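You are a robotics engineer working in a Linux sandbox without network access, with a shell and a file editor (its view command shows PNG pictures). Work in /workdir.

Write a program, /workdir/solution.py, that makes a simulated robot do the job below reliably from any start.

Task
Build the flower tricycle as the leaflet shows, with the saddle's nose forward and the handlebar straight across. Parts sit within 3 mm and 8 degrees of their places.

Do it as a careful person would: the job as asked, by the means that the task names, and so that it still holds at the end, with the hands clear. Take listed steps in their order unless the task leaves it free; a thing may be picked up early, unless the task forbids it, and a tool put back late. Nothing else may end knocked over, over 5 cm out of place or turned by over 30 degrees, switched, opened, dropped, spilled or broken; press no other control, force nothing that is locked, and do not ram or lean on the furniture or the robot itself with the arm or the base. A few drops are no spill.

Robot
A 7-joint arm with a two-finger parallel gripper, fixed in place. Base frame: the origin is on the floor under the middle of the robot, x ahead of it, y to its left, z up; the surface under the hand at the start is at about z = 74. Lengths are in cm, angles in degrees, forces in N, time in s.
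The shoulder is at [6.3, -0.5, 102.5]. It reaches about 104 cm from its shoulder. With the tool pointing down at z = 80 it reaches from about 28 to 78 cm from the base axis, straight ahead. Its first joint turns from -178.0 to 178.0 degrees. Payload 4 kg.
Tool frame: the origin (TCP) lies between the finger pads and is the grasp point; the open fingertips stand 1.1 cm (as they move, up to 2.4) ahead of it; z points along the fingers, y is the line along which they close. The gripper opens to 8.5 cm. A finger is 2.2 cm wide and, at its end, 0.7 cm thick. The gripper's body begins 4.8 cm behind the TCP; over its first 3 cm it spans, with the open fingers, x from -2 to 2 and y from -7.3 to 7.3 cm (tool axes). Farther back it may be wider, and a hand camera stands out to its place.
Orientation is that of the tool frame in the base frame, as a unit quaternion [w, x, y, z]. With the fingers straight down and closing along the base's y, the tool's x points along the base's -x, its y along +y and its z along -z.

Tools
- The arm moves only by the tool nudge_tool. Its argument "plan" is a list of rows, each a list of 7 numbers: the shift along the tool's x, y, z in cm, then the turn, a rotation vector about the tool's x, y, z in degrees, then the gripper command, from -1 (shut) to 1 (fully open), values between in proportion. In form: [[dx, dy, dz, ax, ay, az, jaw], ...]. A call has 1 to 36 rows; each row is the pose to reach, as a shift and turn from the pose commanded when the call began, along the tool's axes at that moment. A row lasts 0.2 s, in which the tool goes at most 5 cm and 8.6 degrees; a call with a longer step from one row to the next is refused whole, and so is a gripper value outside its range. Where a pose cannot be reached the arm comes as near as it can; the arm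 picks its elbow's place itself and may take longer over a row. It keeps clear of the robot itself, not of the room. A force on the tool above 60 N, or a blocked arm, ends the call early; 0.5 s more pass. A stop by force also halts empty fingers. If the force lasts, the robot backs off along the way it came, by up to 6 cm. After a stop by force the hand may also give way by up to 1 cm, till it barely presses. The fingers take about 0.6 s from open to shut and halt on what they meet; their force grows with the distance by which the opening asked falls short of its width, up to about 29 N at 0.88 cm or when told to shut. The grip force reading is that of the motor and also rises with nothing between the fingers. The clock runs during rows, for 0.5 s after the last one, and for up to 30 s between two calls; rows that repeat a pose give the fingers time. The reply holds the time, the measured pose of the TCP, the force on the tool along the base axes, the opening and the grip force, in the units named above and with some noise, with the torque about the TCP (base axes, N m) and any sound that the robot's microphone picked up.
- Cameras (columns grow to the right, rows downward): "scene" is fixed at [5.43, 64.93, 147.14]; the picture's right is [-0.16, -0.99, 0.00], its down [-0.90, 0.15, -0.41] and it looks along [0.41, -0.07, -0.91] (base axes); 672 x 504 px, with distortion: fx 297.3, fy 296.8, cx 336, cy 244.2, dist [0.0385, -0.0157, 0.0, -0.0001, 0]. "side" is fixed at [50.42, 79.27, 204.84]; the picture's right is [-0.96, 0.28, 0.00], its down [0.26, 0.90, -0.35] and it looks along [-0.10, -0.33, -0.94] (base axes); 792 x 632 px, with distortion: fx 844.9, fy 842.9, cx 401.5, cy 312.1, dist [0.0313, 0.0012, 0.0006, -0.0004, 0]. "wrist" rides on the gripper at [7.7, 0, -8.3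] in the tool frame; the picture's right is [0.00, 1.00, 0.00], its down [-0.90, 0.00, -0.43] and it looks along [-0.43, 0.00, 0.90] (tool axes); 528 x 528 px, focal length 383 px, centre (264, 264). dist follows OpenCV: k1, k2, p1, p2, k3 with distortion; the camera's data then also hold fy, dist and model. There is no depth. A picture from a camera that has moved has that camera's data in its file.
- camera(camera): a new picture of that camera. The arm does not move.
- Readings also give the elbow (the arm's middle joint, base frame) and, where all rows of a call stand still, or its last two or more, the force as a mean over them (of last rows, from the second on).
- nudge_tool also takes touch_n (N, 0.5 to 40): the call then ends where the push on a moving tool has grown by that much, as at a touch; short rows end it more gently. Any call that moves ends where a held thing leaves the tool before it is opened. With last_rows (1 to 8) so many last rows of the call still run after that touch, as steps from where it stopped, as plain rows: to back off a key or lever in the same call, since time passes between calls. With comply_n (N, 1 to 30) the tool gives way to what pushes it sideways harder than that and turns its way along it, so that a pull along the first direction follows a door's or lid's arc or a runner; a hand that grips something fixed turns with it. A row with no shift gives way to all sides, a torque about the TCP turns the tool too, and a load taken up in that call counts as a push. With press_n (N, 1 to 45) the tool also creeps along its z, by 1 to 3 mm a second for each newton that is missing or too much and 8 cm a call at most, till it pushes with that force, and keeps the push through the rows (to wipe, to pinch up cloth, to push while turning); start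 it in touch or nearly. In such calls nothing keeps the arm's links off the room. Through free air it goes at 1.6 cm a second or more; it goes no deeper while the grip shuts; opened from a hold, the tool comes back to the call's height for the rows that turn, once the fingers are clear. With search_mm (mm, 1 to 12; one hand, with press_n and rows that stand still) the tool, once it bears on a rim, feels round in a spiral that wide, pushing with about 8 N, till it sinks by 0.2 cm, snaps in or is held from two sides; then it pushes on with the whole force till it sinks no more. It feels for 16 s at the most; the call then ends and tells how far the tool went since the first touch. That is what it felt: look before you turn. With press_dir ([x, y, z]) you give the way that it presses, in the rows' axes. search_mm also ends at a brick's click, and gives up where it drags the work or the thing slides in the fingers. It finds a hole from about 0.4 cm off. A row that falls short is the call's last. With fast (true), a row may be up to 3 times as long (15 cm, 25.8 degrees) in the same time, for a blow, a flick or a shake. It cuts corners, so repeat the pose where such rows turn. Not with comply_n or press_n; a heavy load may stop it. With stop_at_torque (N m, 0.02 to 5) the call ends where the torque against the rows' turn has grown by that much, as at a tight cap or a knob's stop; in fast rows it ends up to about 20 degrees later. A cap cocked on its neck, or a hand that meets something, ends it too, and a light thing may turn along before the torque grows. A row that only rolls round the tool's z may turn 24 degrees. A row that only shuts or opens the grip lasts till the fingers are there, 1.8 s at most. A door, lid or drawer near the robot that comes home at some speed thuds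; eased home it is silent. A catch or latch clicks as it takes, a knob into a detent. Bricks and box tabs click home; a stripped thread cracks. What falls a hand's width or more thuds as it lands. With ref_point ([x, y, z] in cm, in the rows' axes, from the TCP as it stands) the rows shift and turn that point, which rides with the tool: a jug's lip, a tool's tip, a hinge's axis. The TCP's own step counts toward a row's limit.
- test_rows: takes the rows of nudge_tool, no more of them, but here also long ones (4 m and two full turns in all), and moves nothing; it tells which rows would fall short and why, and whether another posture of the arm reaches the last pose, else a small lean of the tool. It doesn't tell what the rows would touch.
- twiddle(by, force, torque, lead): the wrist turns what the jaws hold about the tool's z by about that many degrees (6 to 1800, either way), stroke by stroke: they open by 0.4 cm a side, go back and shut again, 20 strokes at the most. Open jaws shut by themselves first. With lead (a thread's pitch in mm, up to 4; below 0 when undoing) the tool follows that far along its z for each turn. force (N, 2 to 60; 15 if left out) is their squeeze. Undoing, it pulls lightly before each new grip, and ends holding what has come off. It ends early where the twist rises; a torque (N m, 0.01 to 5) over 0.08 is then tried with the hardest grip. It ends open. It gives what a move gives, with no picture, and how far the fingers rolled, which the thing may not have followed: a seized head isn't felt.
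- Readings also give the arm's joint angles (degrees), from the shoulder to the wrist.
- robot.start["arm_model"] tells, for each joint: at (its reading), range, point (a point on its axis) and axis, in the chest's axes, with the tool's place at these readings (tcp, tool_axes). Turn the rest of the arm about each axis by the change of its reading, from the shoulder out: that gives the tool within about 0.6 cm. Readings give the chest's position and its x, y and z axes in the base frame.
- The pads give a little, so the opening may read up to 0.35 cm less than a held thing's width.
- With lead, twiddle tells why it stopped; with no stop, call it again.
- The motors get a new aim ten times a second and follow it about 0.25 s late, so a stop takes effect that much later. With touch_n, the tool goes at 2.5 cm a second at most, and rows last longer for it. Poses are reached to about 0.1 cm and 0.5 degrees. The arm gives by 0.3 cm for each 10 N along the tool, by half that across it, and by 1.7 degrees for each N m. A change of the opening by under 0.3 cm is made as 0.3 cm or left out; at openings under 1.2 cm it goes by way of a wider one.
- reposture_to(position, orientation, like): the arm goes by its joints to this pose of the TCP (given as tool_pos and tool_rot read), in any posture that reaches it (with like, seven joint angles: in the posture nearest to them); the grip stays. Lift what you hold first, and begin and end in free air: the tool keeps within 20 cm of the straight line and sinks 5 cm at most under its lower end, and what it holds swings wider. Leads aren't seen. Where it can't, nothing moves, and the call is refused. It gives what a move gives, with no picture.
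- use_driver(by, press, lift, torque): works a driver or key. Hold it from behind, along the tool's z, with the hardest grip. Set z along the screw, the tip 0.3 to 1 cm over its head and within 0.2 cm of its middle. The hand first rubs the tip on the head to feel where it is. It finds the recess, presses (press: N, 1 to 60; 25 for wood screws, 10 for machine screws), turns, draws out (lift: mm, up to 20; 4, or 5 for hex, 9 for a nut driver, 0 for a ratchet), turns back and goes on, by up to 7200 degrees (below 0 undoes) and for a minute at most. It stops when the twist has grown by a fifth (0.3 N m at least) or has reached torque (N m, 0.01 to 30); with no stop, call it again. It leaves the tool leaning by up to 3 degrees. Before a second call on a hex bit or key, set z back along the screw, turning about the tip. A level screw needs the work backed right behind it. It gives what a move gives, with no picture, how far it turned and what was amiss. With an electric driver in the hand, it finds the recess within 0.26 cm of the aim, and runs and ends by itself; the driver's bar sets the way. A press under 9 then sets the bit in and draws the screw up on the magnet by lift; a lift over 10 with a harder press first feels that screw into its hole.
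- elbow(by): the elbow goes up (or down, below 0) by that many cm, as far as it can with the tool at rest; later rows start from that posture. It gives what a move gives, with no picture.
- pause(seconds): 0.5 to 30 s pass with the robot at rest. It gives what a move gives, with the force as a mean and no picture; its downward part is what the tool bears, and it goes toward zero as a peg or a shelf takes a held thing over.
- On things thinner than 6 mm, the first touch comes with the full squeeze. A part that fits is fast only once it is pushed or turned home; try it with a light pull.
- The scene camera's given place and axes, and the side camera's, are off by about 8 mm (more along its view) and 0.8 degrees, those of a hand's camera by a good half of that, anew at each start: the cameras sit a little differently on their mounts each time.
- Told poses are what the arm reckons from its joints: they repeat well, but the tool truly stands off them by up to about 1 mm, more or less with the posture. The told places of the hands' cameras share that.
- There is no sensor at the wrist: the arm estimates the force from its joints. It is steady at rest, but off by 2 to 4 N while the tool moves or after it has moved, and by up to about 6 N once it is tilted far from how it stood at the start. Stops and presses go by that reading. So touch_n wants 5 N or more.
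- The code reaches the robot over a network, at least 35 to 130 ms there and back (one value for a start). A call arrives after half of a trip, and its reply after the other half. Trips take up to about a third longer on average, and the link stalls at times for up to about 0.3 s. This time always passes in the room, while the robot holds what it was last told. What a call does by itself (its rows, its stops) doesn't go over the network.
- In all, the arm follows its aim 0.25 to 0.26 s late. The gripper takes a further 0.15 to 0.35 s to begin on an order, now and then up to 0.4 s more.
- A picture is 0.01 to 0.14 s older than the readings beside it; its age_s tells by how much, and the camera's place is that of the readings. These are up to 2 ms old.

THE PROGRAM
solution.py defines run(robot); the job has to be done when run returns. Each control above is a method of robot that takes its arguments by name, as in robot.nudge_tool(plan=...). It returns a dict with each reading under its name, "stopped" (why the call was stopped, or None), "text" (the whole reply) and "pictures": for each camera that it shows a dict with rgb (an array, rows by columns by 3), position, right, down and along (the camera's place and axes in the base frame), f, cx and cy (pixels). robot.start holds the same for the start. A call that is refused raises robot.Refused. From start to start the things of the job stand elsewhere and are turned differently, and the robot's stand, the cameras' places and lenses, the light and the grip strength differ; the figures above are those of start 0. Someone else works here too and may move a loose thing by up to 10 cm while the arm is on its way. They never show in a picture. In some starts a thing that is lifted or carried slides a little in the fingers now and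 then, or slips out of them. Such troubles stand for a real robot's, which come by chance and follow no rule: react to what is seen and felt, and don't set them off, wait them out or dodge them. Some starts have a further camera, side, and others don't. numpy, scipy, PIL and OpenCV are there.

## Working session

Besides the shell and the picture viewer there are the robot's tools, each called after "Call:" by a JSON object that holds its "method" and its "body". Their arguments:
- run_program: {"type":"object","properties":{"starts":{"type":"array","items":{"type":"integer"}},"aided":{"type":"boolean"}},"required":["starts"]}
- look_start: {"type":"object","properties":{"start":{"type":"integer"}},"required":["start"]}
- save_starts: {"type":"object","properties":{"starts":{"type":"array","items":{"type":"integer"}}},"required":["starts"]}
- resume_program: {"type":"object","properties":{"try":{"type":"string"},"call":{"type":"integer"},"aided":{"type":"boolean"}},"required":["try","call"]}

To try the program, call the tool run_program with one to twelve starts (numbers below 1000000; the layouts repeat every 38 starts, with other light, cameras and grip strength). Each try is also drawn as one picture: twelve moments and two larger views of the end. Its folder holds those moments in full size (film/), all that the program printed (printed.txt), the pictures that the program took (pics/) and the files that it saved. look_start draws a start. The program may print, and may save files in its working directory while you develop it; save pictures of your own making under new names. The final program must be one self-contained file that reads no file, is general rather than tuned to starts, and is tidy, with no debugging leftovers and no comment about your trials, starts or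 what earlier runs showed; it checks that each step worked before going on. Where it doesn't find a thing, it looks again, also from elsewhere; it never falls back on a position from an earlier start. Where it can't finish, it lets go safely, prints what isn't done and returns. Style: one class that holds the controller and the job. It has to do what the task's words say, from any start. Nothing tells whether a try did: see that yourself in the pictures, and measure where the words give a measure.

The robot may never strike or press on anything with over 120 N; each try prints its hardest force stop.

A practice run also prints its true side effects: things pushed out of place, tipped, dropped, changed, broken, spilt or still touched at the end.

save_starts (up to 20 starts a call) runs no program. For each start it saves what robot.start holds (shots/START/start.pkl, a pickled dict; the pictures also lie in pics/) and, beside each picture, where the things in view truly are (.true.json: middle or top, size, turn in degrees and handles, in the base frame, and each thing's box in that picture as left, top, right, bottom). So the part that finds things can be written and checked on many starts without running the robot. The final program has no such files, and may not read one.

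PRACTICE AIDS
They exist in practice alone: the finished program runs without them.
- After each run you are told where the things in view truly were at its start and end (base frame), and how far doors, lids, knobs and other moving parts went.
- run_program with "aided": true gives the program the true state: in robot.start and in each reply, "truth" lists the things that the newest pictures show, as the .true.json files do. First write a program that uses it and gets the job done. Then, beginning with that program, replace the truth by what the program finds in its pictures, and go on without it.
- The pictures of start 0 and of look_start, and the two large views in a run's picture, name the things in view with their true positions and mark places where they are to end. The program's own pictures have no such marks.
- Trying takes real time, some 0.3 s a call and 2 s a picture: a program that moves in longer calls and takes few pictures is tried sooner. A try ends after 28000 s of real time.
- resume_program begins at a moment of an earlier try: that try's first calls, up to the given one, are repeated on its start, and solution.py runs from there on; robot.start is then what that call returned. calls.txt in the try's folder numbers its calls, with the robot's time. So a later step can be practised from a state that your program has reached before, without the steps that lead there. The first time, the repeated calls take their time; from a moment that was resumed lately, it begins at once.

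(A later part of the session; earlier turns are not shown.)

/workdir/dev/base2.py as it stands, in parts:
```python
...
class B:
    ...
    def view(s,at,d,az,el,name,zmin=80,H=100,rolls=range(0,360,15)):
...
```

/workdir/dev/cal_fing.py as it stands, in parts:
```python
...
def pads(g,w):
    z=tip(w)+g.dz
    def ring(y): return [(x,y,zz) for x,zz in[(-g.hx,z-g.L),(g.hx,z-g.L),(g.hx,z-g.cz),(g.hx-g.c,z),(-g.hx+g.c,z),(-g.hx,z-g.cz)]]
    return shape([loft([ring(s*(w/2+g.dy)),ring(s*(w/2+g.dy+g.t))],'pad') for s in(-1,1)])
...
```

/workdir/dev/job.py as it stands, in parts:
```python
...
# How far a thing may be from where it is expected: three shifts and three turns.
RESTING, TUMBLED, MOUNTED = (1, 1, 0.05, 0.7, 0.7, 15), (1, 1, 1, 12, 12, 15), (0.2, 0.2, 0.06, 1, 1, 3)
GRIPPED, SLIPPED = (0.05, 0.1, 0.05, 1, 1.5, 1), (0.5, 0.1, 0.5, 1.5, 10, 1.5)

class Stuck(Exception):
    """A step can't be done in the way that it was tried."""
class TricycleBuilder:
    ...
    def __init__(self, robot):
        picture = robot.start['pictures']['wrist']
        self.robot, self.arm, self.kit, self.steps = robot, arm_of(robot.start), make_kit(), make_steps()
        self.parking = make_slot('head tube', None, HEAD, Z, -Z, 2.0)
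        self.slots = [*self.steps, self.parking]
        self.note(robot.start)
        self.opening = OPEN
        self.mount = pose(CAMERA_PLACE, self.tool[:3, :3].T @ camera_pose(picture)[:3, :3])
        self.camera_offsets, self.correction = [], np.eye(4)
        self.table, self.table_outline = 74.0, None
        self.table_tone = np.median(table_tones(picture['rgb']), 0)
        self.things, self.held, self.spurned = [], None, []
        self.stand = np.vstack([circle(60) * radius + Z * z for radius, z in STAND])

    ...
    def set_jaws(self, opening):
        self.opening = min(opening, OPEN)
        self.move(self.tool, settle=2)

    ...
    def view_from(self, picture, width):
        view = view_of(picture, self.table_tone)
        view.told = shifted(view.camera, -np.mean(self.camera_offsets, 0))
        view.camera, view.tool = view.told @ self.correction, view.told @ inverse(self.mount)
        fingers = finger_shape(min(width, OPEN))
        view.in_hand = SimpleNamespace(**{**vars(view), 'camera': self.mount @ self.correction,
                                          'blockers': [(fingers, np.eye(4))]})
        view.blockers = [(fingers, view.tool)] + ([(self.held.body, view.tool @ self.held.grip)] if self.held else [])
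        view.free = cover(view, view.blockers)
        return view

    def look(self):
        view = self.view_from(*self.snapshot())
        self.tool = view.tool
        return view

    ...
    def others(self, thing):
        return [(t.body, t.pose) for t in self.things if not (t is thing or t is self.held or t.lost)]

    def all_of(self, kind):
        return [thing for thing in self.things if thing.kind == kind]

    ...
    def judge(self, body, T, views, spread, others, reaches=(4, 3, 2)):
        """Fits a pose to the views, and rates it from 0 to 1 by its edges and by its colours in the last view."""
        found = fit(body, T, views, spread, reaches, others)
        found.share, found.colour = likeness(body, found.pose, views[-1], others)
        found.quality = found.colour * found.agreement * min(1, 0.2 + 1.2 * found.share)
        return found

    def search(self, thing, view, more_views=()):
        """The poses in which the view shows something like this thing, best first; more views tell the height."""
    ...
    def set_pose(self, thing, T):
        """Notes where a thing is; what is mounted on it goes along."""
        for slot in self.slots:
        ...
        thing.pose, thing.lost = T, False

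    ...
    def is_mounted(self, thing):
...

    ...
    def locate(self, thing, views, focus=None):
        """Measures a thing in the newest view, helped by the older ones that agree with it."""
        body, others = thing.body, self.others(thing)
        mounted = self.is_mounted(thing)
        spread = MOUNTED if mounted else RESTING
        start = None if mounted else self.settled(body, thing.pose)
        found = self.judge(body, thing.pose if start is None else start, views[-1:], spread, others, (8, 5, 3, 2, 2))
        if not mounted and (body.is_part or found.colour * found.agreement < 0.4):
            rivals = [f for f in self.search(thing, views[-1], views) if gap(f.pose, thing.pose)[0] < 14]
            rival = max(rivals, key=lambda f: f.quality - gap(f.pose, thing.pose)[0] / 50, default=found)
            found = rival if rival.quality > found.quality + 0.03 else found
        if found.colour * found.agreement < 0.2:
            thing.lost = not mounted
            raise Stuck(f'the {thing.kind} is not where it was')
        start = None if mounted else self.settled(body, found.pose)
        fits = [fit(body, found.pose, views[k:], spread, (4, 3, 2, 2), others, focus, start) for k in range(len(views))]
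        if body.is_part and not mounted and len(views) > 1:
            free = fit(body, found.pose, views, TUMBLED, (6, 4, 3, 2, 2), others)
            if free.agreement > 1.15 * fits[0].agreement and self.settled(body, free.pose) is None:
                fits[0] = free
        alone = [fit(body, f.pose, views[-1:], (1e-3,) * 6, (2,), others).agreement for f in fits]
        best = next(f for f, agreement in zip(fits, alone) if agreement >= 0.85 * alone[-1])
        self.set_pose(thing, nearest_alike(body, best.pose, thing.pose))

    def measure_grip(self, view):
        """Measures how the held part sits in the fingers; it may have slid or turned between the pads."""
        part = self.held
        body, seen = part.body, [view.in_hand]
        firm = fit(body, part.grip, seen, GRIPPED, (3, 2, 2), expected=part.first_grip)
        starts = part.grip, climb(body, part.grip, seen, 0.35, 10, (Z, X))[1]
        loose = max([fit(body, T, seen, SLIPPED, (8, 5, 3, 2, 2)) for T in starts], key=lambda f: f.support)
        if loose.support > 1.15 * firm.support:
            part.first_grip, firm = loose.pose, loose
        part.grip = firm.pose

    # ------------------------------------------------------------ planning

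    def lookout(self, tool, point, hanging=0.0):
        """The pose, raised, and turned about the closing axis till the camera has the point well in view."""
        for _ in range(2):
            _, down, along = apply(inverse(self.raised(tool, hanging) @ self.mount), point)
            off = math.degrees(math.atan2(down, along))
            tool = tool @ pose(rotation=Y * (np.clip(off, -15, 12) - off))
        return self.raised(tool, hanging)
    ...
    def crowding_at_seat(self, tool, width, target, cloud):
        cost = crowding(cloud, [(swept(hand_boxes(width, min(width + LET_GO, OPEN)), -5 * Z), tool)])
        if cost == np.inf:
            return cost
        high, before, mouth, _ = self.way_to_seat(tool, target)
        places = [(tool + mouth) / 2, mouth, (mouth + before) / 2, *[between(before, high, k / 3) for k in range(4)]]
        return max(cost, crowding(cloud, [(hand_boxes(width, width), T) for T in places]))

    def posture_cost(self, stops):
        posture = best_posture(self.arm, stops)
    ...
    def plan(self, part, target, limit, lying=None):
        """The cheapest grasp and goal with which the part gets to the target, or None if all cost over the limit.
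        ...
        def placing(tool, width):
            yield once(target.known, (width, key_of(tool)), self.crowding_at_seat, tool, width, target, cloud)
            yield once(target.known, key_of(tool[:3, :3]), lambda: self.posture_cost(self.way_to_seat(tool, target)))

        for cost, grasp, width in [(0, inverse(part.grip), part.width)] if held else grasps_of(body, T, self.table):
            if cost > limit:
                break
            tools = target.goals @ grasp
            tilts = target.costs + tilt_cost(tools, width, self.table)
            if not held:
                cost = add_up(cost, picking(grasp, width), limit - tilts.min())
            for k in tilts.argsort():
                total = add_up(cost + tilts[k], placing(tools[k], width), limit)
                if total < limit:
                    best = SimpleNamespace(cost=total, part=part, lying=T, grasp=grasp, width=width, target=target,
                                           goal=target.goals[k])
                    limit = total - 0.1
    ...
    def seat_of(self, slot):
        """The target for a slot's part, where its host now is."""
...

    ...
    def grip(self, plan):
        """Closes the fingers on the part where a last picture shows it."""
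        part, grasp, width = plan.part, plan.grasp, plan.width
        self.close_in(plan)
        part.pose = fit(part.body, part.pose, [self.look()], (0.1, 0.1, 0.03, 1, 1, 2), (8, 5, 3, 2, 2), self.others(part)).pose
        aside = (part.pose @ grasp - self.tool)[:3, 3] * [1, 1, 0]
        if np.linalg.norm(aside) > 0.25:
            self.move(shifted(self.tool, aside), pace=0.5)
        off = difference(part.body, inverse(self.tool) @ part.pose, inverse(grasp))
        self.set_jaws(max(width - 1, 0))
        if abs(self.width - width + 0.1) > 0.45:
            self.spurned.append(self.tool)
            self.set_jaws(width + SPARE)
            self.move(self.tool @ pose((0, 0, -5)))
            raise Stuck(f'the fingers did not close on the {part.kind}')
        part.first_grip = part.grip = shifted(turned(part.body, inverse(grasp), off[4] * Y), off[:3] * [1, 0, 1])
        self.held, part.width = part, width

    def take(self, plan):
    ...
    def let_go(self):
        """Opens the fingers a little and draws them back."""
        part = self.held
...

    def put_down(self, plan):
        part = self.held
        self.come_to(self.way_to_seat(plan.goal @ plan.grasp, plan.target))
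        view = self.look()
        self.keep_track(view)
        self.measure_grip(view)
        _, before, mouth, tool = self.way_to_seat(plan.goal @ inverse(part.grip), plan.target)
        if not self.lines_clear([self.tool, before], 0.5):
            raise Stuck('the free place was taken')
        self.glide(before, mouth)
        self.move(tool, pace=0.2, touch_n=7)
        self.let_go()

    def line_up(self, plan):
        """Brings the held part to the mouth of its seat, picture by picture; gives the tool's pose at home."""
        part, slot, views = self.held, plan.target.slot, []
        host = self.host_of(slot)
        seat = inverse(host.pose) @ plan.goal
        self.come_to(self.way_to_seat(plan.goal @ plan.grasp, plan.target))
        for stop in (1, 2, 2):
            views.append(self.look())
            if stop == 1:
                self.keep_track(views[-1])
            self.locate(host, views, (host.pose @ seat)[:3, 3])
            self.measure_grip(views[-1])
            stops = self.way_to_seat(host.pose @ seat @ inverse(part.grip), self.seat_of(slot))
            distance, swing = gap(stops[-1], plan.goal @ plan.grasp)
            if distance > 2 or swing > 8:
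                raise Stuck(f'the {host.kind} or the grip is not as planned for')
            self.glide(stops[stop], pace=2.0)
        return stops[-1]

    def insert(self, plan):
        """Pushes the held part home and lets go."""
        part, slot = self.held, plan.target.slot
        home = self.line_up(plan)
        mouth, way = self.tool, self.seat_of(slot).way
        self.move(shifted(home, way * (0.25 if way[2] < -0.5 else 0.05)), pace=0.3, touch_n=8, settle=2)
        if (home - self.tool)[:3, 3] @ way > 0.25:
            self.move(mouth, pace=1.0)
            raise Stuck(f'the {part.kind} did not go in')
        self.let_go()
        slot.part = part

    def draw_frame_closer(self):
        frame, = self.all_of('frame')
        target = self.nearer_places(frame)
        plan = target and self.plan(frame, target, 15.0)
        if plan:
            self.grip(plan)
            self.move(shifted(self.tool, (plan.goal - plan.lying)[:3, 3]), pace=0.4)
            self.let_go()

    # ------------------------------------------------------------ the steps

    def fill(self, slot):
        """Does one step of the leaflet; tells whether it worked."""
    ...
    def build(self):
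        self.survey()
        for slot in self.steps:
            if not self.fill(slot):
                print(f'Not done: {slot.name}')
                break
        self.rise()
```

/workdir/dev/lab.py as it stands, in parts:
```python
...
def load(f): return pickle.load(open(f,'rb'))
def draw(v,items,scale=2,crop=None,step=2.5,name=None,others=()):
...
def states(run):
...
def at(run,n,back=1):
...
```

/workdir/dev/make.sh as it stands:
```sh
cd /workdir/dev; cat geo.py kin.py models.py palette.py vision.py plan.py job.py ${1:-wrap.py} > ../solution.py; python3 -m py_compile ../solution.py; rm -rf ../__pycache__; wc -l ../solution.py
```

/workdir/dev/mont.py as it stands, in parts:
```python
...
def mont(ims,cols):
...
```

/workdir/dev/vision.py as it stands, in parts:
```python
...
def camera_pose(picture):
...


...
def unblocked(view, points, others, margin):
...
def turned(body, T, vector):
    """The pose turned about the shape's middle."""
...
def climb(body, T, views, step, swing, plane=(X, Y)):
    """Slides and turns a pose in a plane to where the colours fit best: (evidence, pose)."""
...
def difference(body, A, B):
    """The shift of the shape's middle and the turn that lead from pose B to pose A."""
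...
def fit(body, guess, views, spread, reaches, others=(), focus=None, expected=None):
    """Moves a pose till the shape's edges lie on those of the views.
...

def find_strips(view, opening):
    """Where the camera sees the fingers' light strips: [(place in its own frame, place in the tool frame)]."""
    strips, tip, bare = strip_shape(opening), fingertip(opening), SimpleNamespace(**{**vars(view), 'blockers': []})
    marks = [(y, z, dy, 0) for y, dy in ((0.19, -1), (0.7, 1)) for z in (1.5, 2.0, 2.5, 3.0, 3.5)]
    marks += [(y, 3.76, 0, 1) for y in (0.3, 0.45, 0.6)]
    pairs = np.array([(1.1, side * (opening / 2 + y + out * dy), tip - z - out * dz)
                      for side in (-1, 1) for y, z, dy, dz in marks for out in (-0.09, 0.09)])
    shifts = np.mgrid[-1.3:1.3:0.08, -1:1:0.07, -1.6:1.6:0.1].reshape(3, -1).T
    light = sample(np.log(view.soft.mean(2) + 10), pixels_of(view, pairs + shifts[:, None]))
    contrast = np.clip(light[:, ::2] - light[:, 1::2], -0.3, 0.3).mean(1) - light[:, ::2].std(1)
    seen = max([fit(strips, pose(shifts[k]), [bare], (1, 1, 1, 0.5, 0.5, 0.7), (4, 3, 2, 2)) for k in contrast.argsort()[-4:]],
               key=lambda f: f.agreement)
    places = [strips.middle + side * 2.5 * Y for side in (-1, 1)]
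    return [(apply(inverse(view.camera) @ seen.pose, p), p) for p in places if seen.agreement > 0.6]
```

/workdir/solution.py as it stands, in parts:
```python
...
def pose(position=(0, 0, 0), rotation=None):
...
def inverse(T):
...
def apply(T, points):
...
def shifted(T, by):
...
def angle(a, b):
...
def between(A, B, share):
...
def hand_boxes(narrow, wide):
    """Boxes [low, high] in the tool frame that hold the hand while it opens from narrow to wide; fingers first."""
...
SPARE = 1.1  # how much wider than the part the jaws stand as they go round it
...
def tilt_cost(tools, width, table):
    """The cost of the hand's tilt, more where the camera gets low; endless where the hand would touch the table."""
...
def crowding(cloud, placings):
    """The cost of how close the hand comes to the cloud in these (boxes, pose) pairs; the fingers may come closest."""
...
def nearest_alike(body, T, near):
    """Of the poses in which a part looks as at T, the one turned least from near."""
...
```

```bash
cd /workdir && python3 - <<'E'
import re
p='dev/job.py'; s=open(p).read()
def rep(a,b,cnt=1):
    global s
    assert s.count(a)>=1,a
    s=s.replace(a,b,cnt)
rep("""RESTING, TUMBLED, MOUNTED = (1, 1, 0.05, 0.7, 0.7, 15), (1, 1, 1, 12, 12, 15), (0.2, 0.2, 0.06, 1, 1, 3)
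GRIPPED, SLIPPED = (0.05, 0.1, 0.05, 1, 1.5, 1), (0.5, 0.1, 0.5, 1.5, 10, 1.5)""",
"""RESTING, TUMBLED, MOUNTED = (1, 1, 0.05, 0.7, 0.7, 15), (1, 1, 1, 12, 12, 15), (0.2, 0.2, 0.1, 3, 3, 5)
GRIPPED, SLIPPED = (0.06, 0.1, 0.06, 3, 2.5, 3), (0.5, 0.1, 0.5, 3, 10, 3)""")
rep("""        view.in_hand = SimpleNamespace(**{**vars(view), 'camera': self.mount @ self.correction,
                                          'blockers': [(fingers, np.eye(4))]})
""","""        around = [(fingers, np.eye(4))] + [(body, inverse(view.tool) @ T) for body, T in self.others(None)]
        view.in_hand = SimpleNamespace(**{**vars(view), 'camera': self.mount @ self.correction, 'blockers': around})
""")
rep(s[s.index("    def measure_grip(self, view):"):s.index("    # ------------------------------------------------------------ planning")],
'''    def measure_grip(self, views):
        """Measures how the held part sits in the fingers; it may have slid or turned between the pads."""
        part = self.held
        body, seen = part.body, [view.in_hand for view in views]
        firm = fit(body, part.grip, seen[-1:], GRIPPED, (5, 3, 2, 2), expected=part.first_grip)
        starts = part.grip, climb(body, part.grip, seen[-1:], 0.35, 10, (Z, X))[1]
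        loose = max([fit(body, T, seen[-1:], SLIPPED, (8, 5, 3, 2, 2)) for T in starts], key=lambda f: f.support)
        if loose.support > 1.15 * firm.support + 3:
            part.first_grip, firm = loose.pose, loose
        part.grip = best_agreeing(body, [fit(body, firm.pose, seen[k:], GRIPPED, (3, 2, 2), expected=part.first_grip)
                                         for k in range(len(seen))], seen[-1]).pose

''')
rep("""        alone = [fit(body, f.pose, views[-1:], (1e-3,) * 6, (2,), others).agreement for f in fits]
        best = next(f for f, agreement in zip(fits, alone) if agreement >= 0.85 * alone[-1])
        self.set_pose(thing, nearest_alike(body, best.pose, thing.pose))""",
"""        self.set_pose(thing, nearest_alike(body, best_agreeing(body, fits, views[-1], others).pose, thing.pose))""")
rep("""        places = [(tool + mouth) / 2, mouth, (mouth + before) / 2, *[between(before, high, k / 3) for k in range(4)]]
        return max(cost, crowding(cloud, [(hand_boxes(width, width), T) for T in places]))""",
"""        places = [(tool + mouth) / 2, mouth, (mouth + before) / 2, *[between(before, high, k / 3) for k in range(4)]]
        sight = SimpleNamespace(camera=mouth @ self.mount, blockers=[(s.part.body, s.part.pose) for s in self.steps if s.part])
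        unseen = not unblocked(sight, target.goals[:1, :3, 3] - 0.35 * target.way, [], 0)[0]
        return max(cost, crowding(cloud, [(hand_boxes(width, width), T) for T in places])) + 2 * unseen""")
rep("""            tilts = target.costs + tilt_cost(tools, width, self.table)""","""            tilts = target.costs + tilt_cost(tools, width, self.table) * (4 if target.slot in self.steps[2:4] else 1)""")
rep("""        part.pose = fit(part.body, part.pose, [self.look()], (0.1, 0.1, 0.03, 1, 1, 2), (8, 5, 3, 2, 2), self.others(part)).pose
""","""        seen = self.judge(part.body, part.pose, [self.look()], (0.1, 0.1, 0.03, 1, 1, 2), self.others(part), (8, 5, 3, 2, 2))
        if seen.colour < 0.12:
            self.back_out(part, width)
            raise Stuck(f'the {part.kind} is no longer between the fingers')
        part.pose = seen.pose
""")
rep("""            self.set_jaws(width + SPARE)
            self.move(self.tool @ pose((0, 0, -5)))
            raise Stuck(f'the fingers did not close on the {part.kind}')
        part.first_grip = part.grip = shifted(turned(part.body, inverse(grasp), off[4] * Y), off[:3] * [1, 0, 1])
        self.held, part.width = part, width
""","""            self.back_out(part, width)
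            raise Stuck(f'the fingers did not close on the {part.kind}')
        part.first_grip = part.grip = shifted(turned(part.body, inverse(grasp), off[4] * Y), off[:3] * [1, 0, 1])
        self.held, part.width = part, width

    def back_out(self, part, width):
        self.set_jaws(width + SPARE)
        self.move(self.tool @ pose((0, 0, -5)))
        part.lost = not self.is_mounted(part)
""")
rep("self.measure_grip(view)\n","self.measure_grip([view])\n")
rep("self.measure_grip(views[-1])","self.measure_grip(views)")
rep(s[s.index("    def insert(self, plan):"):s.index("    def draw_frame_closer")],
'''    def insert(self, plan):
        """Pushes the held part home and lets go."""
        part, slot = self.held, plan.target.slot
        home = self.line_up(plan)
        mouth, way = self.tool, self.seat_of(slot).way

        def short():
            return (home - self.tool)[:3, 3] @ way

        self.move(shifted(home, way * (0.25 if way[2] < -0.5 else 0.05)), pace=0.3, touch_n=8, settle=2)
        if short() > slot.stroke - 0.4 and way[2] < -0.5:
            self.move(self.tool, settle=2, press_n=8, search_mm=3, press_dir=(way @ self.tool[:3, :3]).tolist())
        for _ in range(2):
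            if 0.1 < short() < slot.stroke - 0.4:
                self.move(shifted(self.tool, way * (short() + 0.5)), pace=0.2, touch_n=8, settle=2)
        if short() > 0.25:
            self.move(mouth, pace=1.0)
            raise Stuck(f'the {part.kind} did not go in')
        self.let_go()
        slot.part = part
        self.locate(part, [self.look()])

''')
rep("""                print(f'Not done: {slot.name}')
                break
""","""                print(f'Not done: {slot.name}')
                if self.held:
                    break
""")
rep("""        self.survey()
        for slot in self.steps:
            if not self.fill(slot):""","""        self.survey()
        for slot in self.steps:
            if not slot.part and not self.fill(slot):""")
open(p,'w').write(s)
p='dev/vision.py'; s=open(p).read()
rep("def find_strips(",'''def best_agreeing(body, fits, view, others=()):
    """The first of the fits that suits the newest view about as well as the last one, made on that view alone."""
    alone = [fit(body, f.pose, [view], (1e-3,) * 6, (2,), others).agreement for f in fits]
    return next(f for f, agreement in zip(fits, alone) if agreement >= 0.85 * alone[-1])


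def find_strips(''')
open(p,'w').write(s)
E
cat > dev/wrap.py <<'E'


# ---------------------------------------------------------------- DEV WRAPPER
import pickle, time, traceback, base64
RESUME = None
NAMES = {'tricycle frame':'frame','coiled paper wheel':'wheel','red linchpin':'pin','orange paper rose':'rose','black saddle':'saddle','gold handlebar':'handlebar','blue-headed axle':'axle','woven flower holder':'holder','axle rest':'rest','wheel stand':'rack','leaflet':'leaflet','pin block':'block'}
LOG = open('log.txt', 'w'); STATES = []
PLAIN = ('t','tool_pos','tool_rot','wrist_force','mean force','ft_torque','width','grasp_force','joint angles','elbow',"joints allow a turn about the tool's z of",'chest position','chest axes')
class Spy:
    def __init__(s, robot): s.r, s.start, s.Refused, s.n, s.t, s.truth, s.last, s.aim = robot, robot.start, robot.Refused, 0, 0, [], robot.start, None
    def __getattr__(s, name):
        def call(**k):
            try: r = getattr(s.r, name)(**k)
            except s.Refused as e: log('REFUSED', name, str(e)[:200]); raise
            s.n += 1; s.t = r.get('t', s.t)
            if name == 'camera': s.truth = r.get('truth', [])
            else:
                s.last = r
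                o = {a: np.round(b, 1).tolist() for a, b in k.items() if a not in ('plan', 'position', 'orientation', 'like')}
                e = '' if s.aim is None or name != 'nudge_tool' else 'e' + str(np.round(r['tool_pos'] - s.aim[:3, 3], 2).tolist()).replace(' ', '')
                log('', name[:3], len(k.get('plan', [])), o or '', str(np.round(r['tool_pos'], 2).tolist()).replace(' ', ''), e, 'F' + str(r['wrist_force']).replace(' ', ''), 'w', r['width'], r['grasp_force'], np.round(r['joint angles']).astype(int) if name[:3] == 'rep' else '', *[l.replace('the force on the tool changed by as much as was asked', 'TOUCH').split('; the commanded')[0] for l in r['text'].split('\n') if l.split(':')[0] not in PLAIN])
            return r
        return call
SPY = None
def log(*a):
    LOG.write(f'{SPY.n} {SPY.t:.0f} ' + ' '.join(map(str, a)) + '\n'); LOG.flush()
def f2(a): return str(np.round(a, 2).tolist()).replace(' ', '')
def err(thing, T=None):
    T = thing.pose if T is None else T; c = apply(T, thing.body.middle); L = [t for t in SPY.truth if NAMES.get(t['name']) == thing.kind]
    if not L: return ''
    t = min(L, key=lambda t: np.linalg.norm(c - t['centre'])); return f"err {f2(c - t['centre'])} tilt {angle(T[:3, 2], Z):.0f}/{t['tilt']}"
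def tilt_of(T): return round(angle(T[:3, 2], -Z) * (1 if T[2, 0] >= -0.01 else -1))
class Dev(TricycleBuilder):
    def state(s):
        return dict(n=SPY.n, things=[{k: v for k, v in vars(t).items() if k != 'body'} for t in s.things], held=next((i for i, t in enumerate(s.things) if t is s.held), None),
                    slots=[next((i for i, t in enumerate(s.things) if t is sl.part), None) for sl in s.slots], truth=SPY.truth,
                    **{k: v for k, v in vars(s).items() if k not in ('robot', 'kit', 'steps', 'slots', 'parking', 'things', 'held', 'stand')})
    def snapshot(s):
        p, w = super().snapshot(); st = s.state(); st['picture'] = {k: v for k, v in p.items() if k != 'rgb'}; st['png'] = cv2.imencode('.png', p['rgb'])[1]
        with open('states.pk', 'ab') as f: pickle.dump(st, f)
        log('PICTURE'); return p, w
    def move(s, *stops, **k):
        SPY.aim = stops[-1]; return super().move(*stops, **k)
    def locate(s, thing, views, *a):
        old = thing.pose; super().locate(thing, views, *a); log('locate', thing.kind, len(views), 'moved', f2(difference(thing.body, thing.pose, old)), err(thing))
    def measure_grip(s, views):
        p = s.held; old = p.grip; super().measure_grip(views); log('grip', p.kind, f2(difference(p.body, p.grip, old)), err(p, views[-1].tool @ p.grip))
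    def recover(s, *a):
        with open('marks.pk', 'ab') as f: pickle.dump(s.state(), f)
        return super().recover(*a)
    def choose(s, slot):
        t = time.process_time(); p = super().choose(slot); log('PLAN', slot.name, 'to', p.target.slot.name if p.target.slot else 'table', 'cost %.1f' % p.cost, 'w', p.width, tilt_of(p.lying @ p.grasp), tilt_of(p.goal @ p.grasp), 'cpu %.0f' % (time.process_time() - t)); return p
    def survey(s):
        if RESUME:
            st = pickle.loads(base64.b64decode(RESUME)); SPY.n = st['n']
            for k, v in st.items():
                if k not in ('n', 'things', 'held', 'slots', 'truth'): setattr(s, k, v)
            s.things = [SimpleNamespace(body=s.kit[t['kind']], **t) for t in st['things']]
            s.held = None if st['held'] is None else s.things[st['held']]
            for sl, i in zip(s.slots, st['slots']): sl.part = None if i is None else s.things[i]
            return
        super().survey(); log('SURVEY table %.2f' % s.table, f2(s.correction[:3, 3]), *[f'{t.kind}:' + ('LOST' if t.lost else str(np.round(apply(t.pose, t.body.middle), 1)) + '%.0f' % angle(t.pose[:3, 2], Z)) for t in s.things])
_print = print
def print(*a): log('PRINT', *a); _print(SPY.n, *a)
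def run(robot):
    global SPY
    SPY = Spy(robot); np.set_printoptions(suppress=True, linewidth=200)
    if RESUME: SPY.start = pickle.loads(base64.b64decode(START))
    try: Dev(SPY).build()
    except Exception: log(traceback.format_exc()); _print(traceback.format_exc()[-500:])
    log('END cpu %.0f' % time.process_time())
E
cat > dev/resume.py <<'E'
# python3 dev/resume.py run n : builds solution.py to go on from the last mark <= n
import pickle,sys,base64,os,numpy as np
run,n=sys.argv[1],int(sys.argv[2]); M=[]
with open(f'/workdir/runs/{run}/marks.pk','rb') as f:
    while True:
        try: M.append(pickle.load(f))
        except EOFError: break
st=[m for m in M if m['n']<=n][-1]
s0=pickle.load(open(f"/workdir/shots/{int(run.split('start')[1])%38}/start.pkl",'rb')); p=s0['pictures']['wrist']; p['rgb']=p['rgb'][::8,::8]; s0['pictures']={'wrist':p}
w=open('/workdir/dev/wrap.py').read().replace('RESUME = None',f'RESUME = {base64.b64encode(pickle.dumps(st))!r}\nSTART = {base64.b64encode(pickle.dumps(s0))!r}')
open('/workdir/dev/wrap_r.py','w').write(w); os.system('sh /workdir/dev/make.sh wrap_r.py'); print('resume at call',st['n'])
E
sh dev/make.sh
```

```text
1773 ../solution.py
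```

Call:
{"method": "run_program", "body": {"starts": [18,11], "aided": true}}

```text
start 18: the program ran to its end; ended at 351 s after 150 calls; force stops 0; side effects: tc linch is still touched; picture: runs/012_start18/film.png
truly, at the start (base frame, cm): tricycle frame middle [41.8, 9.9, 80.5], turned 35.0 degrees; coiled paper wheel middle [40.2, 42.0, 79.1], turned -120.0 degrees; coiled paper wheel middle [45.9, 38.7, 79.1], turned -120.0 degrees; coiled paper wheel middle [51.6, 35.7, 79.1], turned -120.0 degrees; red linchpin middle [40.4, -15.3, 74.8], turned 151.0 degrees; orange paper rose middle [63.1, -29.0, 76.2], turned -51.0 degrees; red linchpin middle [61.5, 2.3, 74.8], turned -163.0 degrees; orange paper rose middle [53.7, -33.7, 76.2], turned -99.0 degrees; black saddle middle [46.0, -26.6, 76.3], turned -65.0 degrees; gold handlebar middle [54.0, -27.3, 77.5], turned -90.0 degrees; blue-headed axle middle [31.3, -14.0, 76.1], turned -73.0 degrees; woven flower holder middle [33.0, -29.8, 75.7], turned 19.0 degrees; wheel stand middle [45.9, 38.9, 75.0], turned -120.0 degrees; axle rest middle [30.7, -14.2, 75.1], turned -73.0 degrees; leaflet middle [75.8, 1.5, 87.3], turned -93.0 degrees
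truly, at the end (base frame, cm): tricycle frame middle [41.8, 10.0, 80.5], turned 35.0 degrees; coiled paper wheel middle [40.2, 42.0, 79.1], turned -120.0 degrees; coiled paper wheel middle [37.7, 0.5, 80.1], turned -145.0 degrees; coiled paper wheel middle [31.5, 9.5, 80.1], turned -145.0 degrees; red linchpin middle [40.4, -15.3, 74.8], turned 151.0 degrees; orange paper rose middle [63.1, -29.0, 76.2], turned -51.0 degrees; red linchpin middle [43.7, 12.7, 101.2], turned 9.0 degrees; orange paper rose middle [53.7, -33.7, 76.2], turned -99.0 degrees; black saddle middle [46.0, -26.6, 76.3], turned -65.0 degrees; gold handlebar middle [54.0, -27.3, 77.5], turned -90.0 degrees; blue-headed axle middle [31.3, -14.0, 76.1], turned -73.0 degrees; woven flower holder middle [33.0, -29.8, 75.7], turned 19.0 degrees; wheel stand middle [45.9, 38.9, 75.0], turned -120.0 degrees; leaflet middle [75.8, 1.5, 87.3], turned -93.0 degrees; axle rest middle [30.7, -14.2, 75.1], turned -73.0 degrees
110 left linchpin: the frame or the grip is not as planned for
115 left linchpin: the frame is not where it was
123 left linchpin: the frame is not where it was
131 left linchpin: the frame is not where it was
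139 left linchpin: the frame is not where it was
147 left linchpin: the frame is not where it was
147 Not done: left linchpin

start 11: the program ran to its end; ended at 319 s after 113 calls; force stops 0; side effects: tc linch is still touched; picture: runs/012_start11/film.png
truly, at the start (base frame, cm): tricycle frame middle [41.8, 1.2, 80.5], turned -83.0 degrees; coiled paper wheel middle [32.4, 28.8, 79.1], turned -89.0 degrees; coiled paper wheel middle [38.9, 28.9, 79.1], turned -89.0 degrees; coiled paper wheel middle [45.4, 29.3, 79.1], turned -89.0 degrees; red linchpin middle [62.7, -0.1, 74.8], turned -103.0 degrees; orange paper rose middle [34.2, -31.4, 76.2], turned 177.0 degrees; red linchpin middle [44.5, -44.9, 74.8], turned -35.0 degrees; orange paper rose middle [66.6, -22.3, 76.2], turned 147.0 degrees; black saddle middle [60.6, -49.2, 75.2], turned -27.0 degrees; gold handlebar middle [54.0, -37.3, 77.5], turned -90.0 degrees; blue-headed axle middle [31.8, -20.2, 76.1], turned -60.0 degrees; woven flower holder middle [33.3, -39.0, 75.7], turned 36.0 degrees; wheel stand middle [38.9, 29.0, 75.0], turned -89.0 degrees; leaflet middle [78.0, 4.4, 87.3], turned -94.0 degrees
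truly, at the end (base frame, cm): tricycle frame middle [41.7, 1.2, 80.5], turned -83.0 degrees; coiled paper wheel middle [32.4, 28.8, 79.1], turned -89.0 degrees; coiled paper wheel middle [35.3, 9.3, 80.1], turned -83.0 degrees; coiled paper wheel middle [46.1, 10.6, 80.1], turned -83.0 degrees; red linchpin middle [62.7, -0.1, 74.8], turned -103.0 degrees; orange paper rose middle [34.2, -31.4, 76.2], turned 177.0 degrees; red linchpin middle [42.1, -1.6, 96.0], turned -173.0 degrees; orange paper rose middle [66.6, -22.3, 76.2], turned 147.0 degrees; black saddle middle [60.6, -49.2, 75.2], turned -27.0 degrees; gold handlebar middle [54.0, -37.3, 77.5], turned -90.0 degrees; blue-headed axle middle [31.8, -20.2, 76.1], turned -60.0 degrees; woven flower holder middle [33.3, -39.0, 75.7], turned 36.0 degrees; axle rest middle [31.4, -20.5, 75.1], turned -60.0 degrees; pin block middle [50.0, -30.5, 75.2], turned -90.0 degrees; leaflet middle [78.0, 4.4, 87.3], turned -94.0 degrees; wheel stand middle [38.9, 29.0, 75.0], turned -89.0 degrees
77 left linchpin: the frame is not where it was
84 left linchpin: the frame is not where it was
91 left linchpin: the frame is not where it was
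98 left linchpin: the frame is not where it was
105 left linchpin: the frame is not where it was
112 left linchpin: the frame is not where it was
112 Not done: left linchpin
```

```bash
cd /workdir && export OMP_NUM_THREADS=1 OPENBLAS_NUM_THREADS=1; grep -v PICTURE runs/012_start11/log.txt | awk '$1>=28 && $1<=78' | cut -c1-170; grep -v PICTURE runs/012_start18/log.txt | awk '$1>=106 && $1<=112' | cut -c1-170; grep PICTURE runs/012_start11/log.txt | tail -9 | cut -d' ' -f1 | xargs
```

```text
28 104  nud 5  [45.37,29.25,87.1] e[-0.06,-0.03,-0.09] F[0.1,0.3,-1.2] w 1.39 28.4 
29 106  nud 5  [45.38,29.11,102.59] e[0.01,-0.14,0.05] F[-0.5,-0.5,-0.7] w 1.39 27.9 
30 108  rep 0  [53.22,11.47,102.53]  F[-0.8,-0.1,-0.6] w 1.39 28.0 [ 15  25   2  78   0  77 -96]
31 108 locate frame 1 moved [0.03,-0.07,-0.0,0.01,-0.07,0.1] err [0.04,-0.08,-0.01] tilt 0/0
31 108 grip wheel [-0.01,0.02,0.0,-0.55,0.13,0.33] err [0.0,0.04,-0.01] tilt 90/90
32 111  nud 9  [53.06,11.41,88.15] e[-0.1,0.02,-0.04] F[-0.3,0.5,-0.1] w 1.39 28.3 
33 111 locate frame 2 moved [-0.02,0.0,0.01,-0.0,0.15,0.06] err [0.02,-0.07,-0.0] tilt 0/0
33 111 grip wheel [-0.0,0.0,0.0,-0.02,0.11,-0.02] err [0.05,-0.05,0.02] tilt 90/90
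34 112  nud 3  [51.16,11.22,85.19] e[0.0,0.07,0.02] F[-0.5,-0.9,-1.0] w 1.39 28.0 
35 112 locate frame 3 moved [0.0,0.01,0.01,-0.03,-0.09,-0.03] err [0.02,-0.07,0.01] tilt 0/0
35 112 grip wheel [-0.0,0.01,0.0,-0.07,0.09,-0.05] err [-0.01,-0.03,0.06] tilt 90/90
36 114  nud 2  [51.2,11.04,85.2] e[0.04,-0.11,0.01] F[-1.3,0.2,0.3] w 1.39 28.5 
37 118  nud 20 {'touch_n': 8} [46.14,10.55,85.15] e[0.04,0.03,-0.04] F[1.7,-0.6,-0.5] w 1.39 28.3 
38 120  nud 3  [46.06,10.55,85.15] e[-0.08,0.0,0.0] F[-0.4,-0.8,-1.0] w 2.35 0.0 
39 122  nud 6  [46.06,10.5,90.15] e[0.06,-0.03,0.0] F[-0.8,0.1,-0.3] w 2.35 0.1 
40 122 locate wheel 1 moved [0.06,-0.02,0.01,0.01,-0.06,0.31] err [0.05,-0.04,0.01] tilt 90/90
40 122 PLAN right rear wheel to right rear wheel cost 2.5 w 1.46 0 30 cpu 10
41 133  nud 2  [45.99,10.5,95.49] e[-0.07,-0.06,0.05] F[-0.7,-1.0,-1.5] w 2.35 0.0 
42 136  rep 0  [34.97,31.75,95.37]  F[-0.4,-0.6,-0.4] w 2.35 0.0 [  46   22   -2   97    1   61 -139]
43 138  nud 3  [35.0,31.73,95.38] e[0.03,-0.02,0.01] F[-0.4,-0.6,-0.3] w 8.47 0.0 
44 138 locate wheel 1 moved [0.09,0.06,-0.01,-0.0,0.01,1.72] err [0.09,0.01,-0.01] tilt 90/90
45 140  nud 4  [38.89,31.66,87.1] e[-0.05,-0.06,0.04] F[-0.1,-0.1,0.4] w 2.58 0.1 
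46 140 locate wheel 2 moved [-0.04,-0.01,0.01,0.01,-0.46,-0.15] err [0.05,-0.01,-0.0] tilt 90/90
47 145  nud 12 {'touch_n': 9} [38.94,31.69,82.06] e[0.06,-0.02,-0.01] F[-0.4,-0.9,0.1] w 2.58 0.2 
49 147  nud 3  [38.91,31.69,82.07] e[-0.02,-0.03,-0.0] F[-1.4,-1.0,0.6] w 1.39 31.3 
50 149  nud 5  [38.87,31.67,85.09] e[-0.04,-0.02,0.02] F[-0.7,-1.0,0.1] w 1.39 30.7 
51 150  nud 5  [38.95,31.64,100.46] e[0.08,-0.03,0.0] F[-0.5,-0.4,-0.4] w 1.39 31.0 
52 152  rep 0  [27.84,12.27,99.69]  F[-0.7,-1.7,0.0] w 1.39 30.7 [  55   11    1  113   20   80 -144]
53 152 locate frame 1 moved [-0.03,0.13,-0.01,0.12,0.04,0.04] err [0.09,0.07,-0.0] tilt 0/0
53 152 grip wheel [-0.01,0.01,0.04,-0.35,0.2,-0.16] err [-0.01,0.08,0.14] tilt 89/90
54 155  nud 9  [27.82,12.3,84.39] e[0.02,-0.08,0.02] F[0.2,-2.2,0.5] w 1.39 31.3 
55 155 locate frame 2 moved [-0.0,0.01,0.0,-0.02,-0.07,-0.01] err [0.09,0.08,0.0] tilt 0/0
55 155 grip wheel [-0.0,0.0,0.02,0.01,0.04,-0.06] err [-0.03,0.02,0.03] tilt 90/90
56 157  nud 3  [29.9,12.63,81.31] e[0.1,-0.02,-0.06] F[-0.9,-2.3,0.7] w 1.39 30.3 
57 157 locate frame 3 moved [0.0,-0.0,0.01,0.02,0.02,0.01] err [0.09,0.07,0.01] tilt 0/0
57 157 grip wheel [-0.0,0.0,0.01,-0.0,-0.1,-0.0] err [0.05,0.03,0.07] tilt 90/90
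58 158  nud 2  [29.78,12.58,81.44] e[-0.02,-0.06,0.06] F[-1.1,-2.4,-0.5] w 1.39 31.0 
59 163  nud 20 {'touch_n': 8} [34.84,13.3,81.39] e[-0.02,0.03,0.0] F[-2.1,-3.1,1.0] w 1.39 30.0 
60 164  nud 3  [34.87,13.35,81.37] e[0.03,0.05,-0.02] F[-1.1,-1.4,0.2] w 2.31 0.1 
61 166  nud 6  [34.53,15.84,85.72] e[-0.01,0.02,0.02] F[-0.6,-2.1,0.2] w 2.31 0.1 
62 166 locate wheel 1 moved [0.01,-0.06,0.03,0.01,-0.06,-0.08] err [0.04,0.07,0.05] tilt 90/90
62 166 PLAN left linchpin to head tube cost 6.2 w 1.58 -8 83 cpu 1
63 169  nud 3  [34.52,15.8,95.69] e[-0.01,-0.07,0.04] F[-0.4,-0.8,0.2] w 2.31 0.0 
64 174  rep 0  [39.88,-44.64,95.5]  F[-0.4,0.9,-0.7] w 2.31 0.1 [-56  40   2  66  -8  77 -66]
65 176  nud 3  [39.86,-44.62,95.57] e[-0.02,0.02,0.07] F[-0.4,0.6,-0.1] w 8.47 0.1 
66 176 locate pin 1 moved [0.03,0.06,-0.0,0.01,-0.01,0.79] err [0.03,-0.02,-0.01] tilt 90/90
67 179  nud 6  [43.18,-46.98,81.73] e[0.04,-0.02,-0.01] F[-0.4,0.0,-0.2] w 2.65 0.1 
68 179 locate pin 2 moved [-0.02,0.0,-0.0,-0.01,0.01,-0.02] err [0.01,-0.01,-0.01] tilt 90/90
69 182  nud 12 {'touch_n': 9} [43.41,-46.44,76.75] e[-0.08,-0.02,-0.03] F[-0.4,-0.1,1.3] w 2.65 0.0 
71 184  nud 3  [43.42,-46.44,76.76] e[0.02,-0.05,0.02] F[-0.6,-0.8,0.5] w 1.6 30.9 
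72 186  nud 5  [43.44,-46.48,79.75] e[0.02,-0.04,-0.01] F[-0.5,-0.2,-1.1] w 1.6 30.8 
73 187  nud 5  [43.39,-46.51,95.72] e[-0.05,-0.03,0.02] F[-1.0,1.0,-0.3] w 1.6 31.0 
74 198  rep 0  [42.39,-3.45,99.49]  F[0.6,2.4,0.5] w 1.6 31.1 [-46  30 -20  95 -26  83 132]
75 198 locate frame 1 moved [-0.04,-0.1,-0.01,-0.12,0.01,-0.15] err [0.06,-0.02,-0.0] tilt 0/0
75 198 grip pin [0.03,0.0,0.02,0.01,-0.71,0.13] err [0.04,-0.08,-0.02] tilt 40/39
76 202  nud 7  [42.33,-3.59,96.53] e[0.01,-0.02,0.04] F[2.7,3.2,1.4] w 1.6 30.6 
77 202 PRINT left linchpin: the frame is not where it was
78 203  nud 1  [42.34,-3.61,98.08] e[0.03,-0.03,0.05] F[3.0,2.8,0.6] w 1.6 31.4 
106 242  nud 3  [61.04,4.02,76.87] e[0.03,-0.02,0.14] F[2.6,-0.3,0.9] w 1.58 34.4 
107 244  nud 5  [61.02,4.01,79.82] e[-0.02,-0.01,-0.05] F[1.2,-1.9,-1.8] w 1.58 33.8 
108 246  nud 5  [60.98,4.01,95.78] e[-0.04,0.0,0.07] F[1.3,0.5,-2.1] w 1.58 34.0 
109 248  rep 0  [44.78,9.7,99.57]  F[3.0,-2.3,-1.1] w 1.58 33.9 [-26  31 -19  93 -28  81 128]
110 248 locate frame 1 moved [-0.06,0.01,-0.0,-0.35,-0.17,-0.3] err [-0.05,0.0,0.03] tilt 0/0
110 248 grip pin [-0.74,-0.02,1.2,-0.15,-12.33,-0.26] err [-0.06,0.19,-1.27] tilt 51/39
110 248 PRINT left linchpin: the frame or the grip is not as planned for
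110 248 PLAN left linchpin to head tube cost 7.4 w 1.58 5 95 cpu 0
111 256  rep 0  [39.42,10.68,91.52]  F[2.0,-0.3,-0.8] w 1.58 34.0 [24 32  8 95 -2 78  4]
112 264  rep 0  [42.88,14.92,99.53]  F[0.9,-0.7,-2.4] w 1.58 33.4 [  73   31   35   97   24   75 -120]
94 96 98 101 103 105 108 110 112
```

```bash
cd /workdir && export OMP_NUM_THREADS=1 OPENBLAS_NUM_THREADS=1; cat >> dev/lab.py <<'E'
def scene(b,v,**k):
    w=SimpleNamespace(**{**vars(v),'blockers':v.blockers[:1]})
    return draw(w,[(t.body,v.tool@t.grip if t is b.held else t.pose) for t in b.things if not t.lost],**k)
E
python3 - <<'E'
exec(open('/workdir/dev/lab.py').read())
ims=[]
for run,n in [('012_start11',75),('012_start11',77),('012_start18',110),('012_start18',113)]:
    b,V,tr=at(run,n); v=V[-1]; f=b.all_of('frame')[0]
    j=b.judge(f.body,f.pose,V,RESTING,b.others(f),(8,5,3,2,2)); print(n,j.share,j.colour,j.agreement,j.support)
    ims.append(scene(b,v,scale=1.4,name=f'{run} {n}',step=5))
cv2.imwrite('/tmp/v.png',mont(ims,2))
print(np.array(b.camera_offsets))
E
```

```text
75 0.33051358840836675 0.9214008388712479 0.857336282164824 189.47131835842612
77 0.0 0.0 0.0 0.0
110 0.2029615629714905 0.920465372768328 0.7989098535089376 105.45610066317977
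113 0.3841788606888585 0.8378096774681612 0.8527435382059341 209.77491039865978
[[-0.177 -0.008  0.021]
 [-0.209 -0.07   0.008]
 [-0.183 -0.013  0.073]
 [-0.212  0.001  0.053]
 [-0.163  0.02   0.06 ]]
```

View /tmp/v.png

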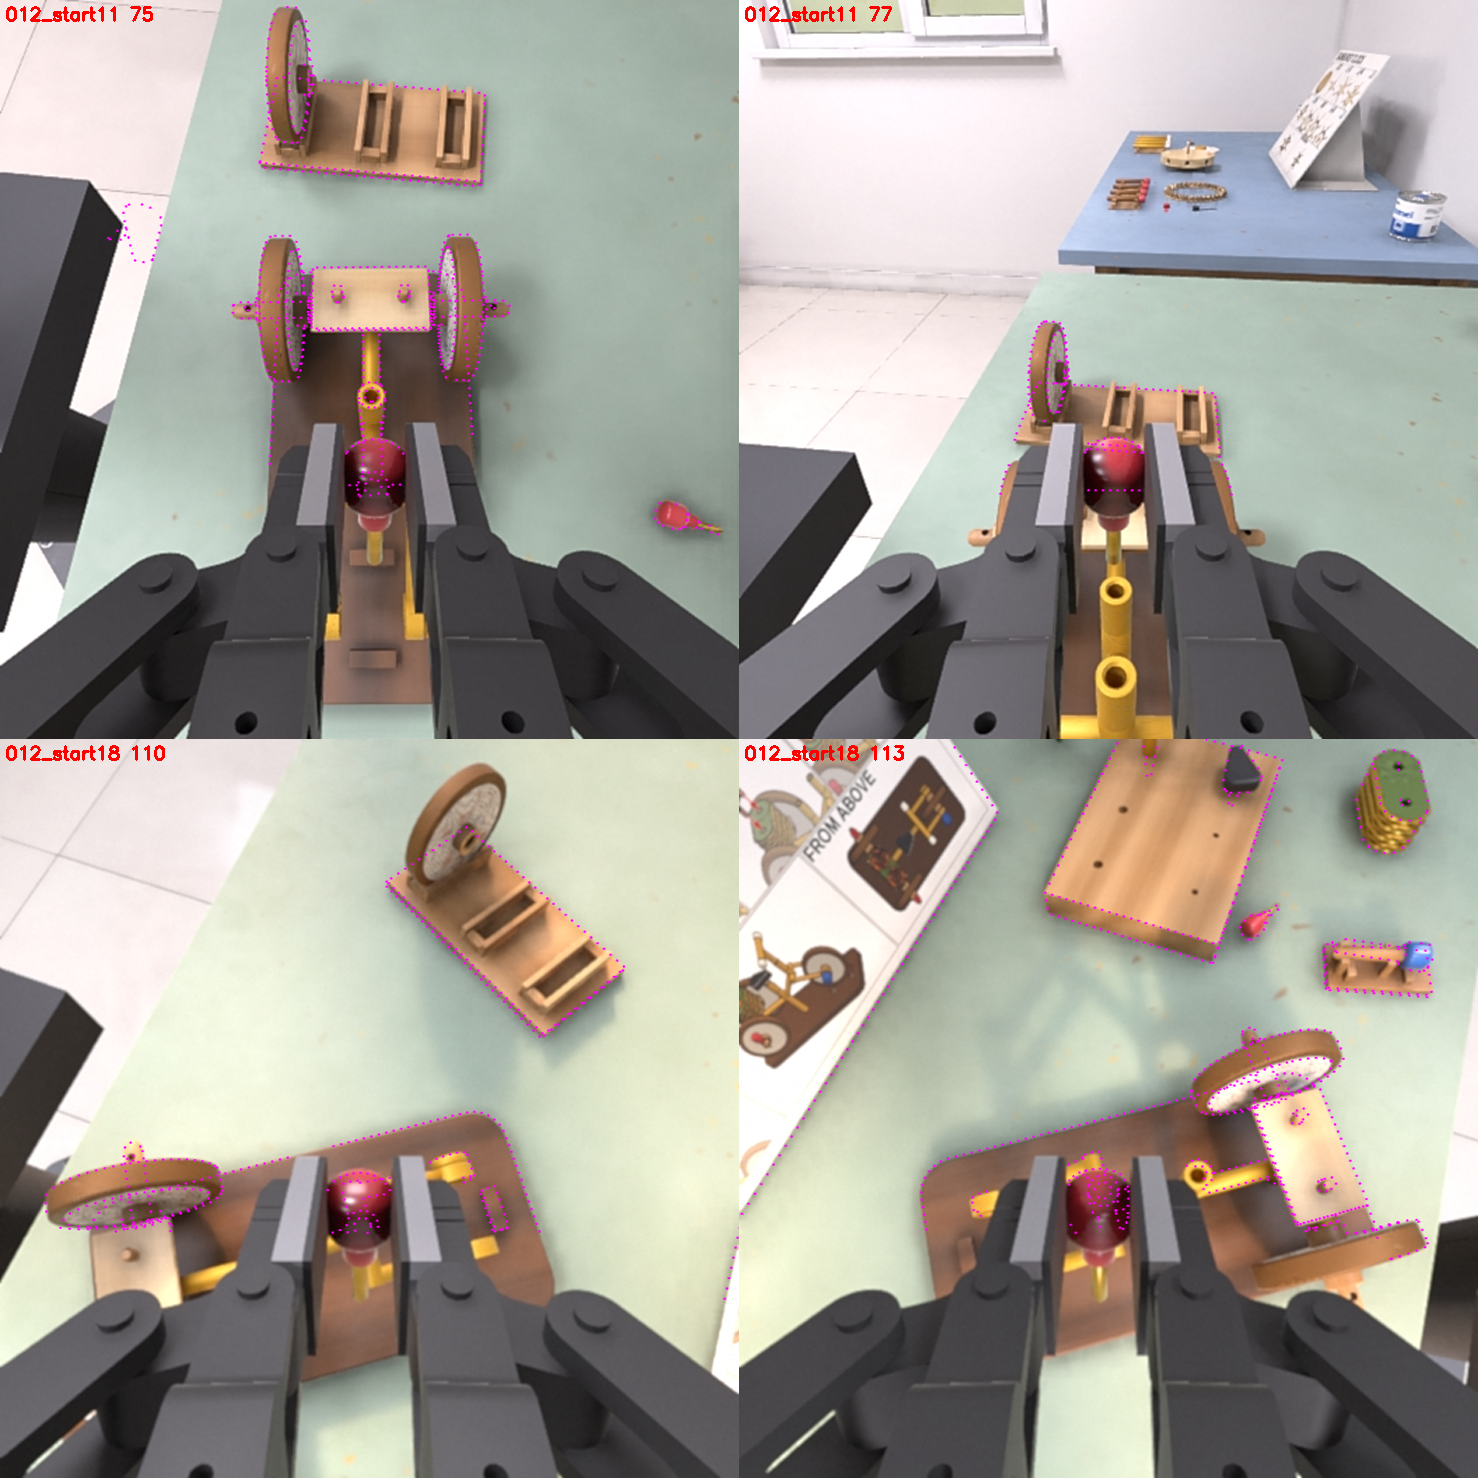

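```bash
cd /workdir && export OMP_NUM_THREADS=1 OPENBLAS_NUM_THREADS=1; python3 - <<'E'
exec(open('/workdir/dev/lab.py').read())
import re
A=[];B=[]
for run in ['012_start11','012_start18']:
    L={}
    for l in open(f'runs/{run}/log.txt'):
        w=l.split(); 
        if not w[0].isdigit(): continue
        if w[2]=='PICTURE': L[int(w[0])]='P'
        elif w[2]=='nud':
            m=re.search(r'(\[[-\d.,]+\]) e(\[[-\d.,]+\])',l); L[int(w[0])]=(np.array(eval(m[1])),np.array(eval(m[2])))
    S=states(run); dl=np.mean(S[-1]['camera_offsets'],0)
    for s in S:
        n=s['n']
        if isinstance(L.get(n-1),tuple) and L.get(n-2)=='P':
            cam=camera_pose(s['picture']); T=shifted(cam,-dl)@inverse(s['mount']); p,e=L[n-1]
            A.append(T[:3,3]-(p-e)); B.append(e)
print(np.array(A)); print('camera-aim',np.std(A,0),'reading-aim',np.std(B,0), 'diff',np.std(np.array(A)-B,0))
E
```

```text
[[ 0.05   0.018 -0.029]
 [ 0.034  0.001  0.06 ]
 [-0.13   0.048 -0.017]
 [ 0.011  0.107  0.044]
 [-0.059 -0.044  0.029]
 [ 0.045  0.013  0.001]
 [ 0.001 -0.047  0.002]
 [ 0.071 -0.002 -0.047]
 [ 0.06   0.005  0.014]
 [-0.089  0.026 -0.044]
 [-0.007 -0.009  0.032]
 [ 0.029 -0.027  0.073]
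 [ 0.064 -0.053  0.009]
 [-0.005  0.016 -0.031]
 [ 0.034 -0.041  0.004]
 [ 0.016 -0.014  0.008]
 [ 0.043  0.007  0.079]
 [-0.008 -0.034 -0.06 ]
 [-0.103 -0.063  0.04 ]
 [ 0.012  0.017  0.042]
 [ 0.025 -0.031  0.044]
 [ 0.022 -0.001 -0.024]
 [-0.02  -0.113 -0.095]
 [ 0.071  0.041  0.057]
 [ 0.035 -0.133  0.033]
 [ 0.012  0.034 -0.078]
 [-0.045  0.    -0.041]
 [-0.032 -0.039 -0.069]
 [-0.004  0.     0.038]
 [ 0.07   0.01  -0.004]
 [-0.079 -0.032 -0.066]]
camera-aim [0.052 0.045 0.046] reading-aim [0.05  0.047 0.046] diff [0.014 0.019 0.02 ]
```

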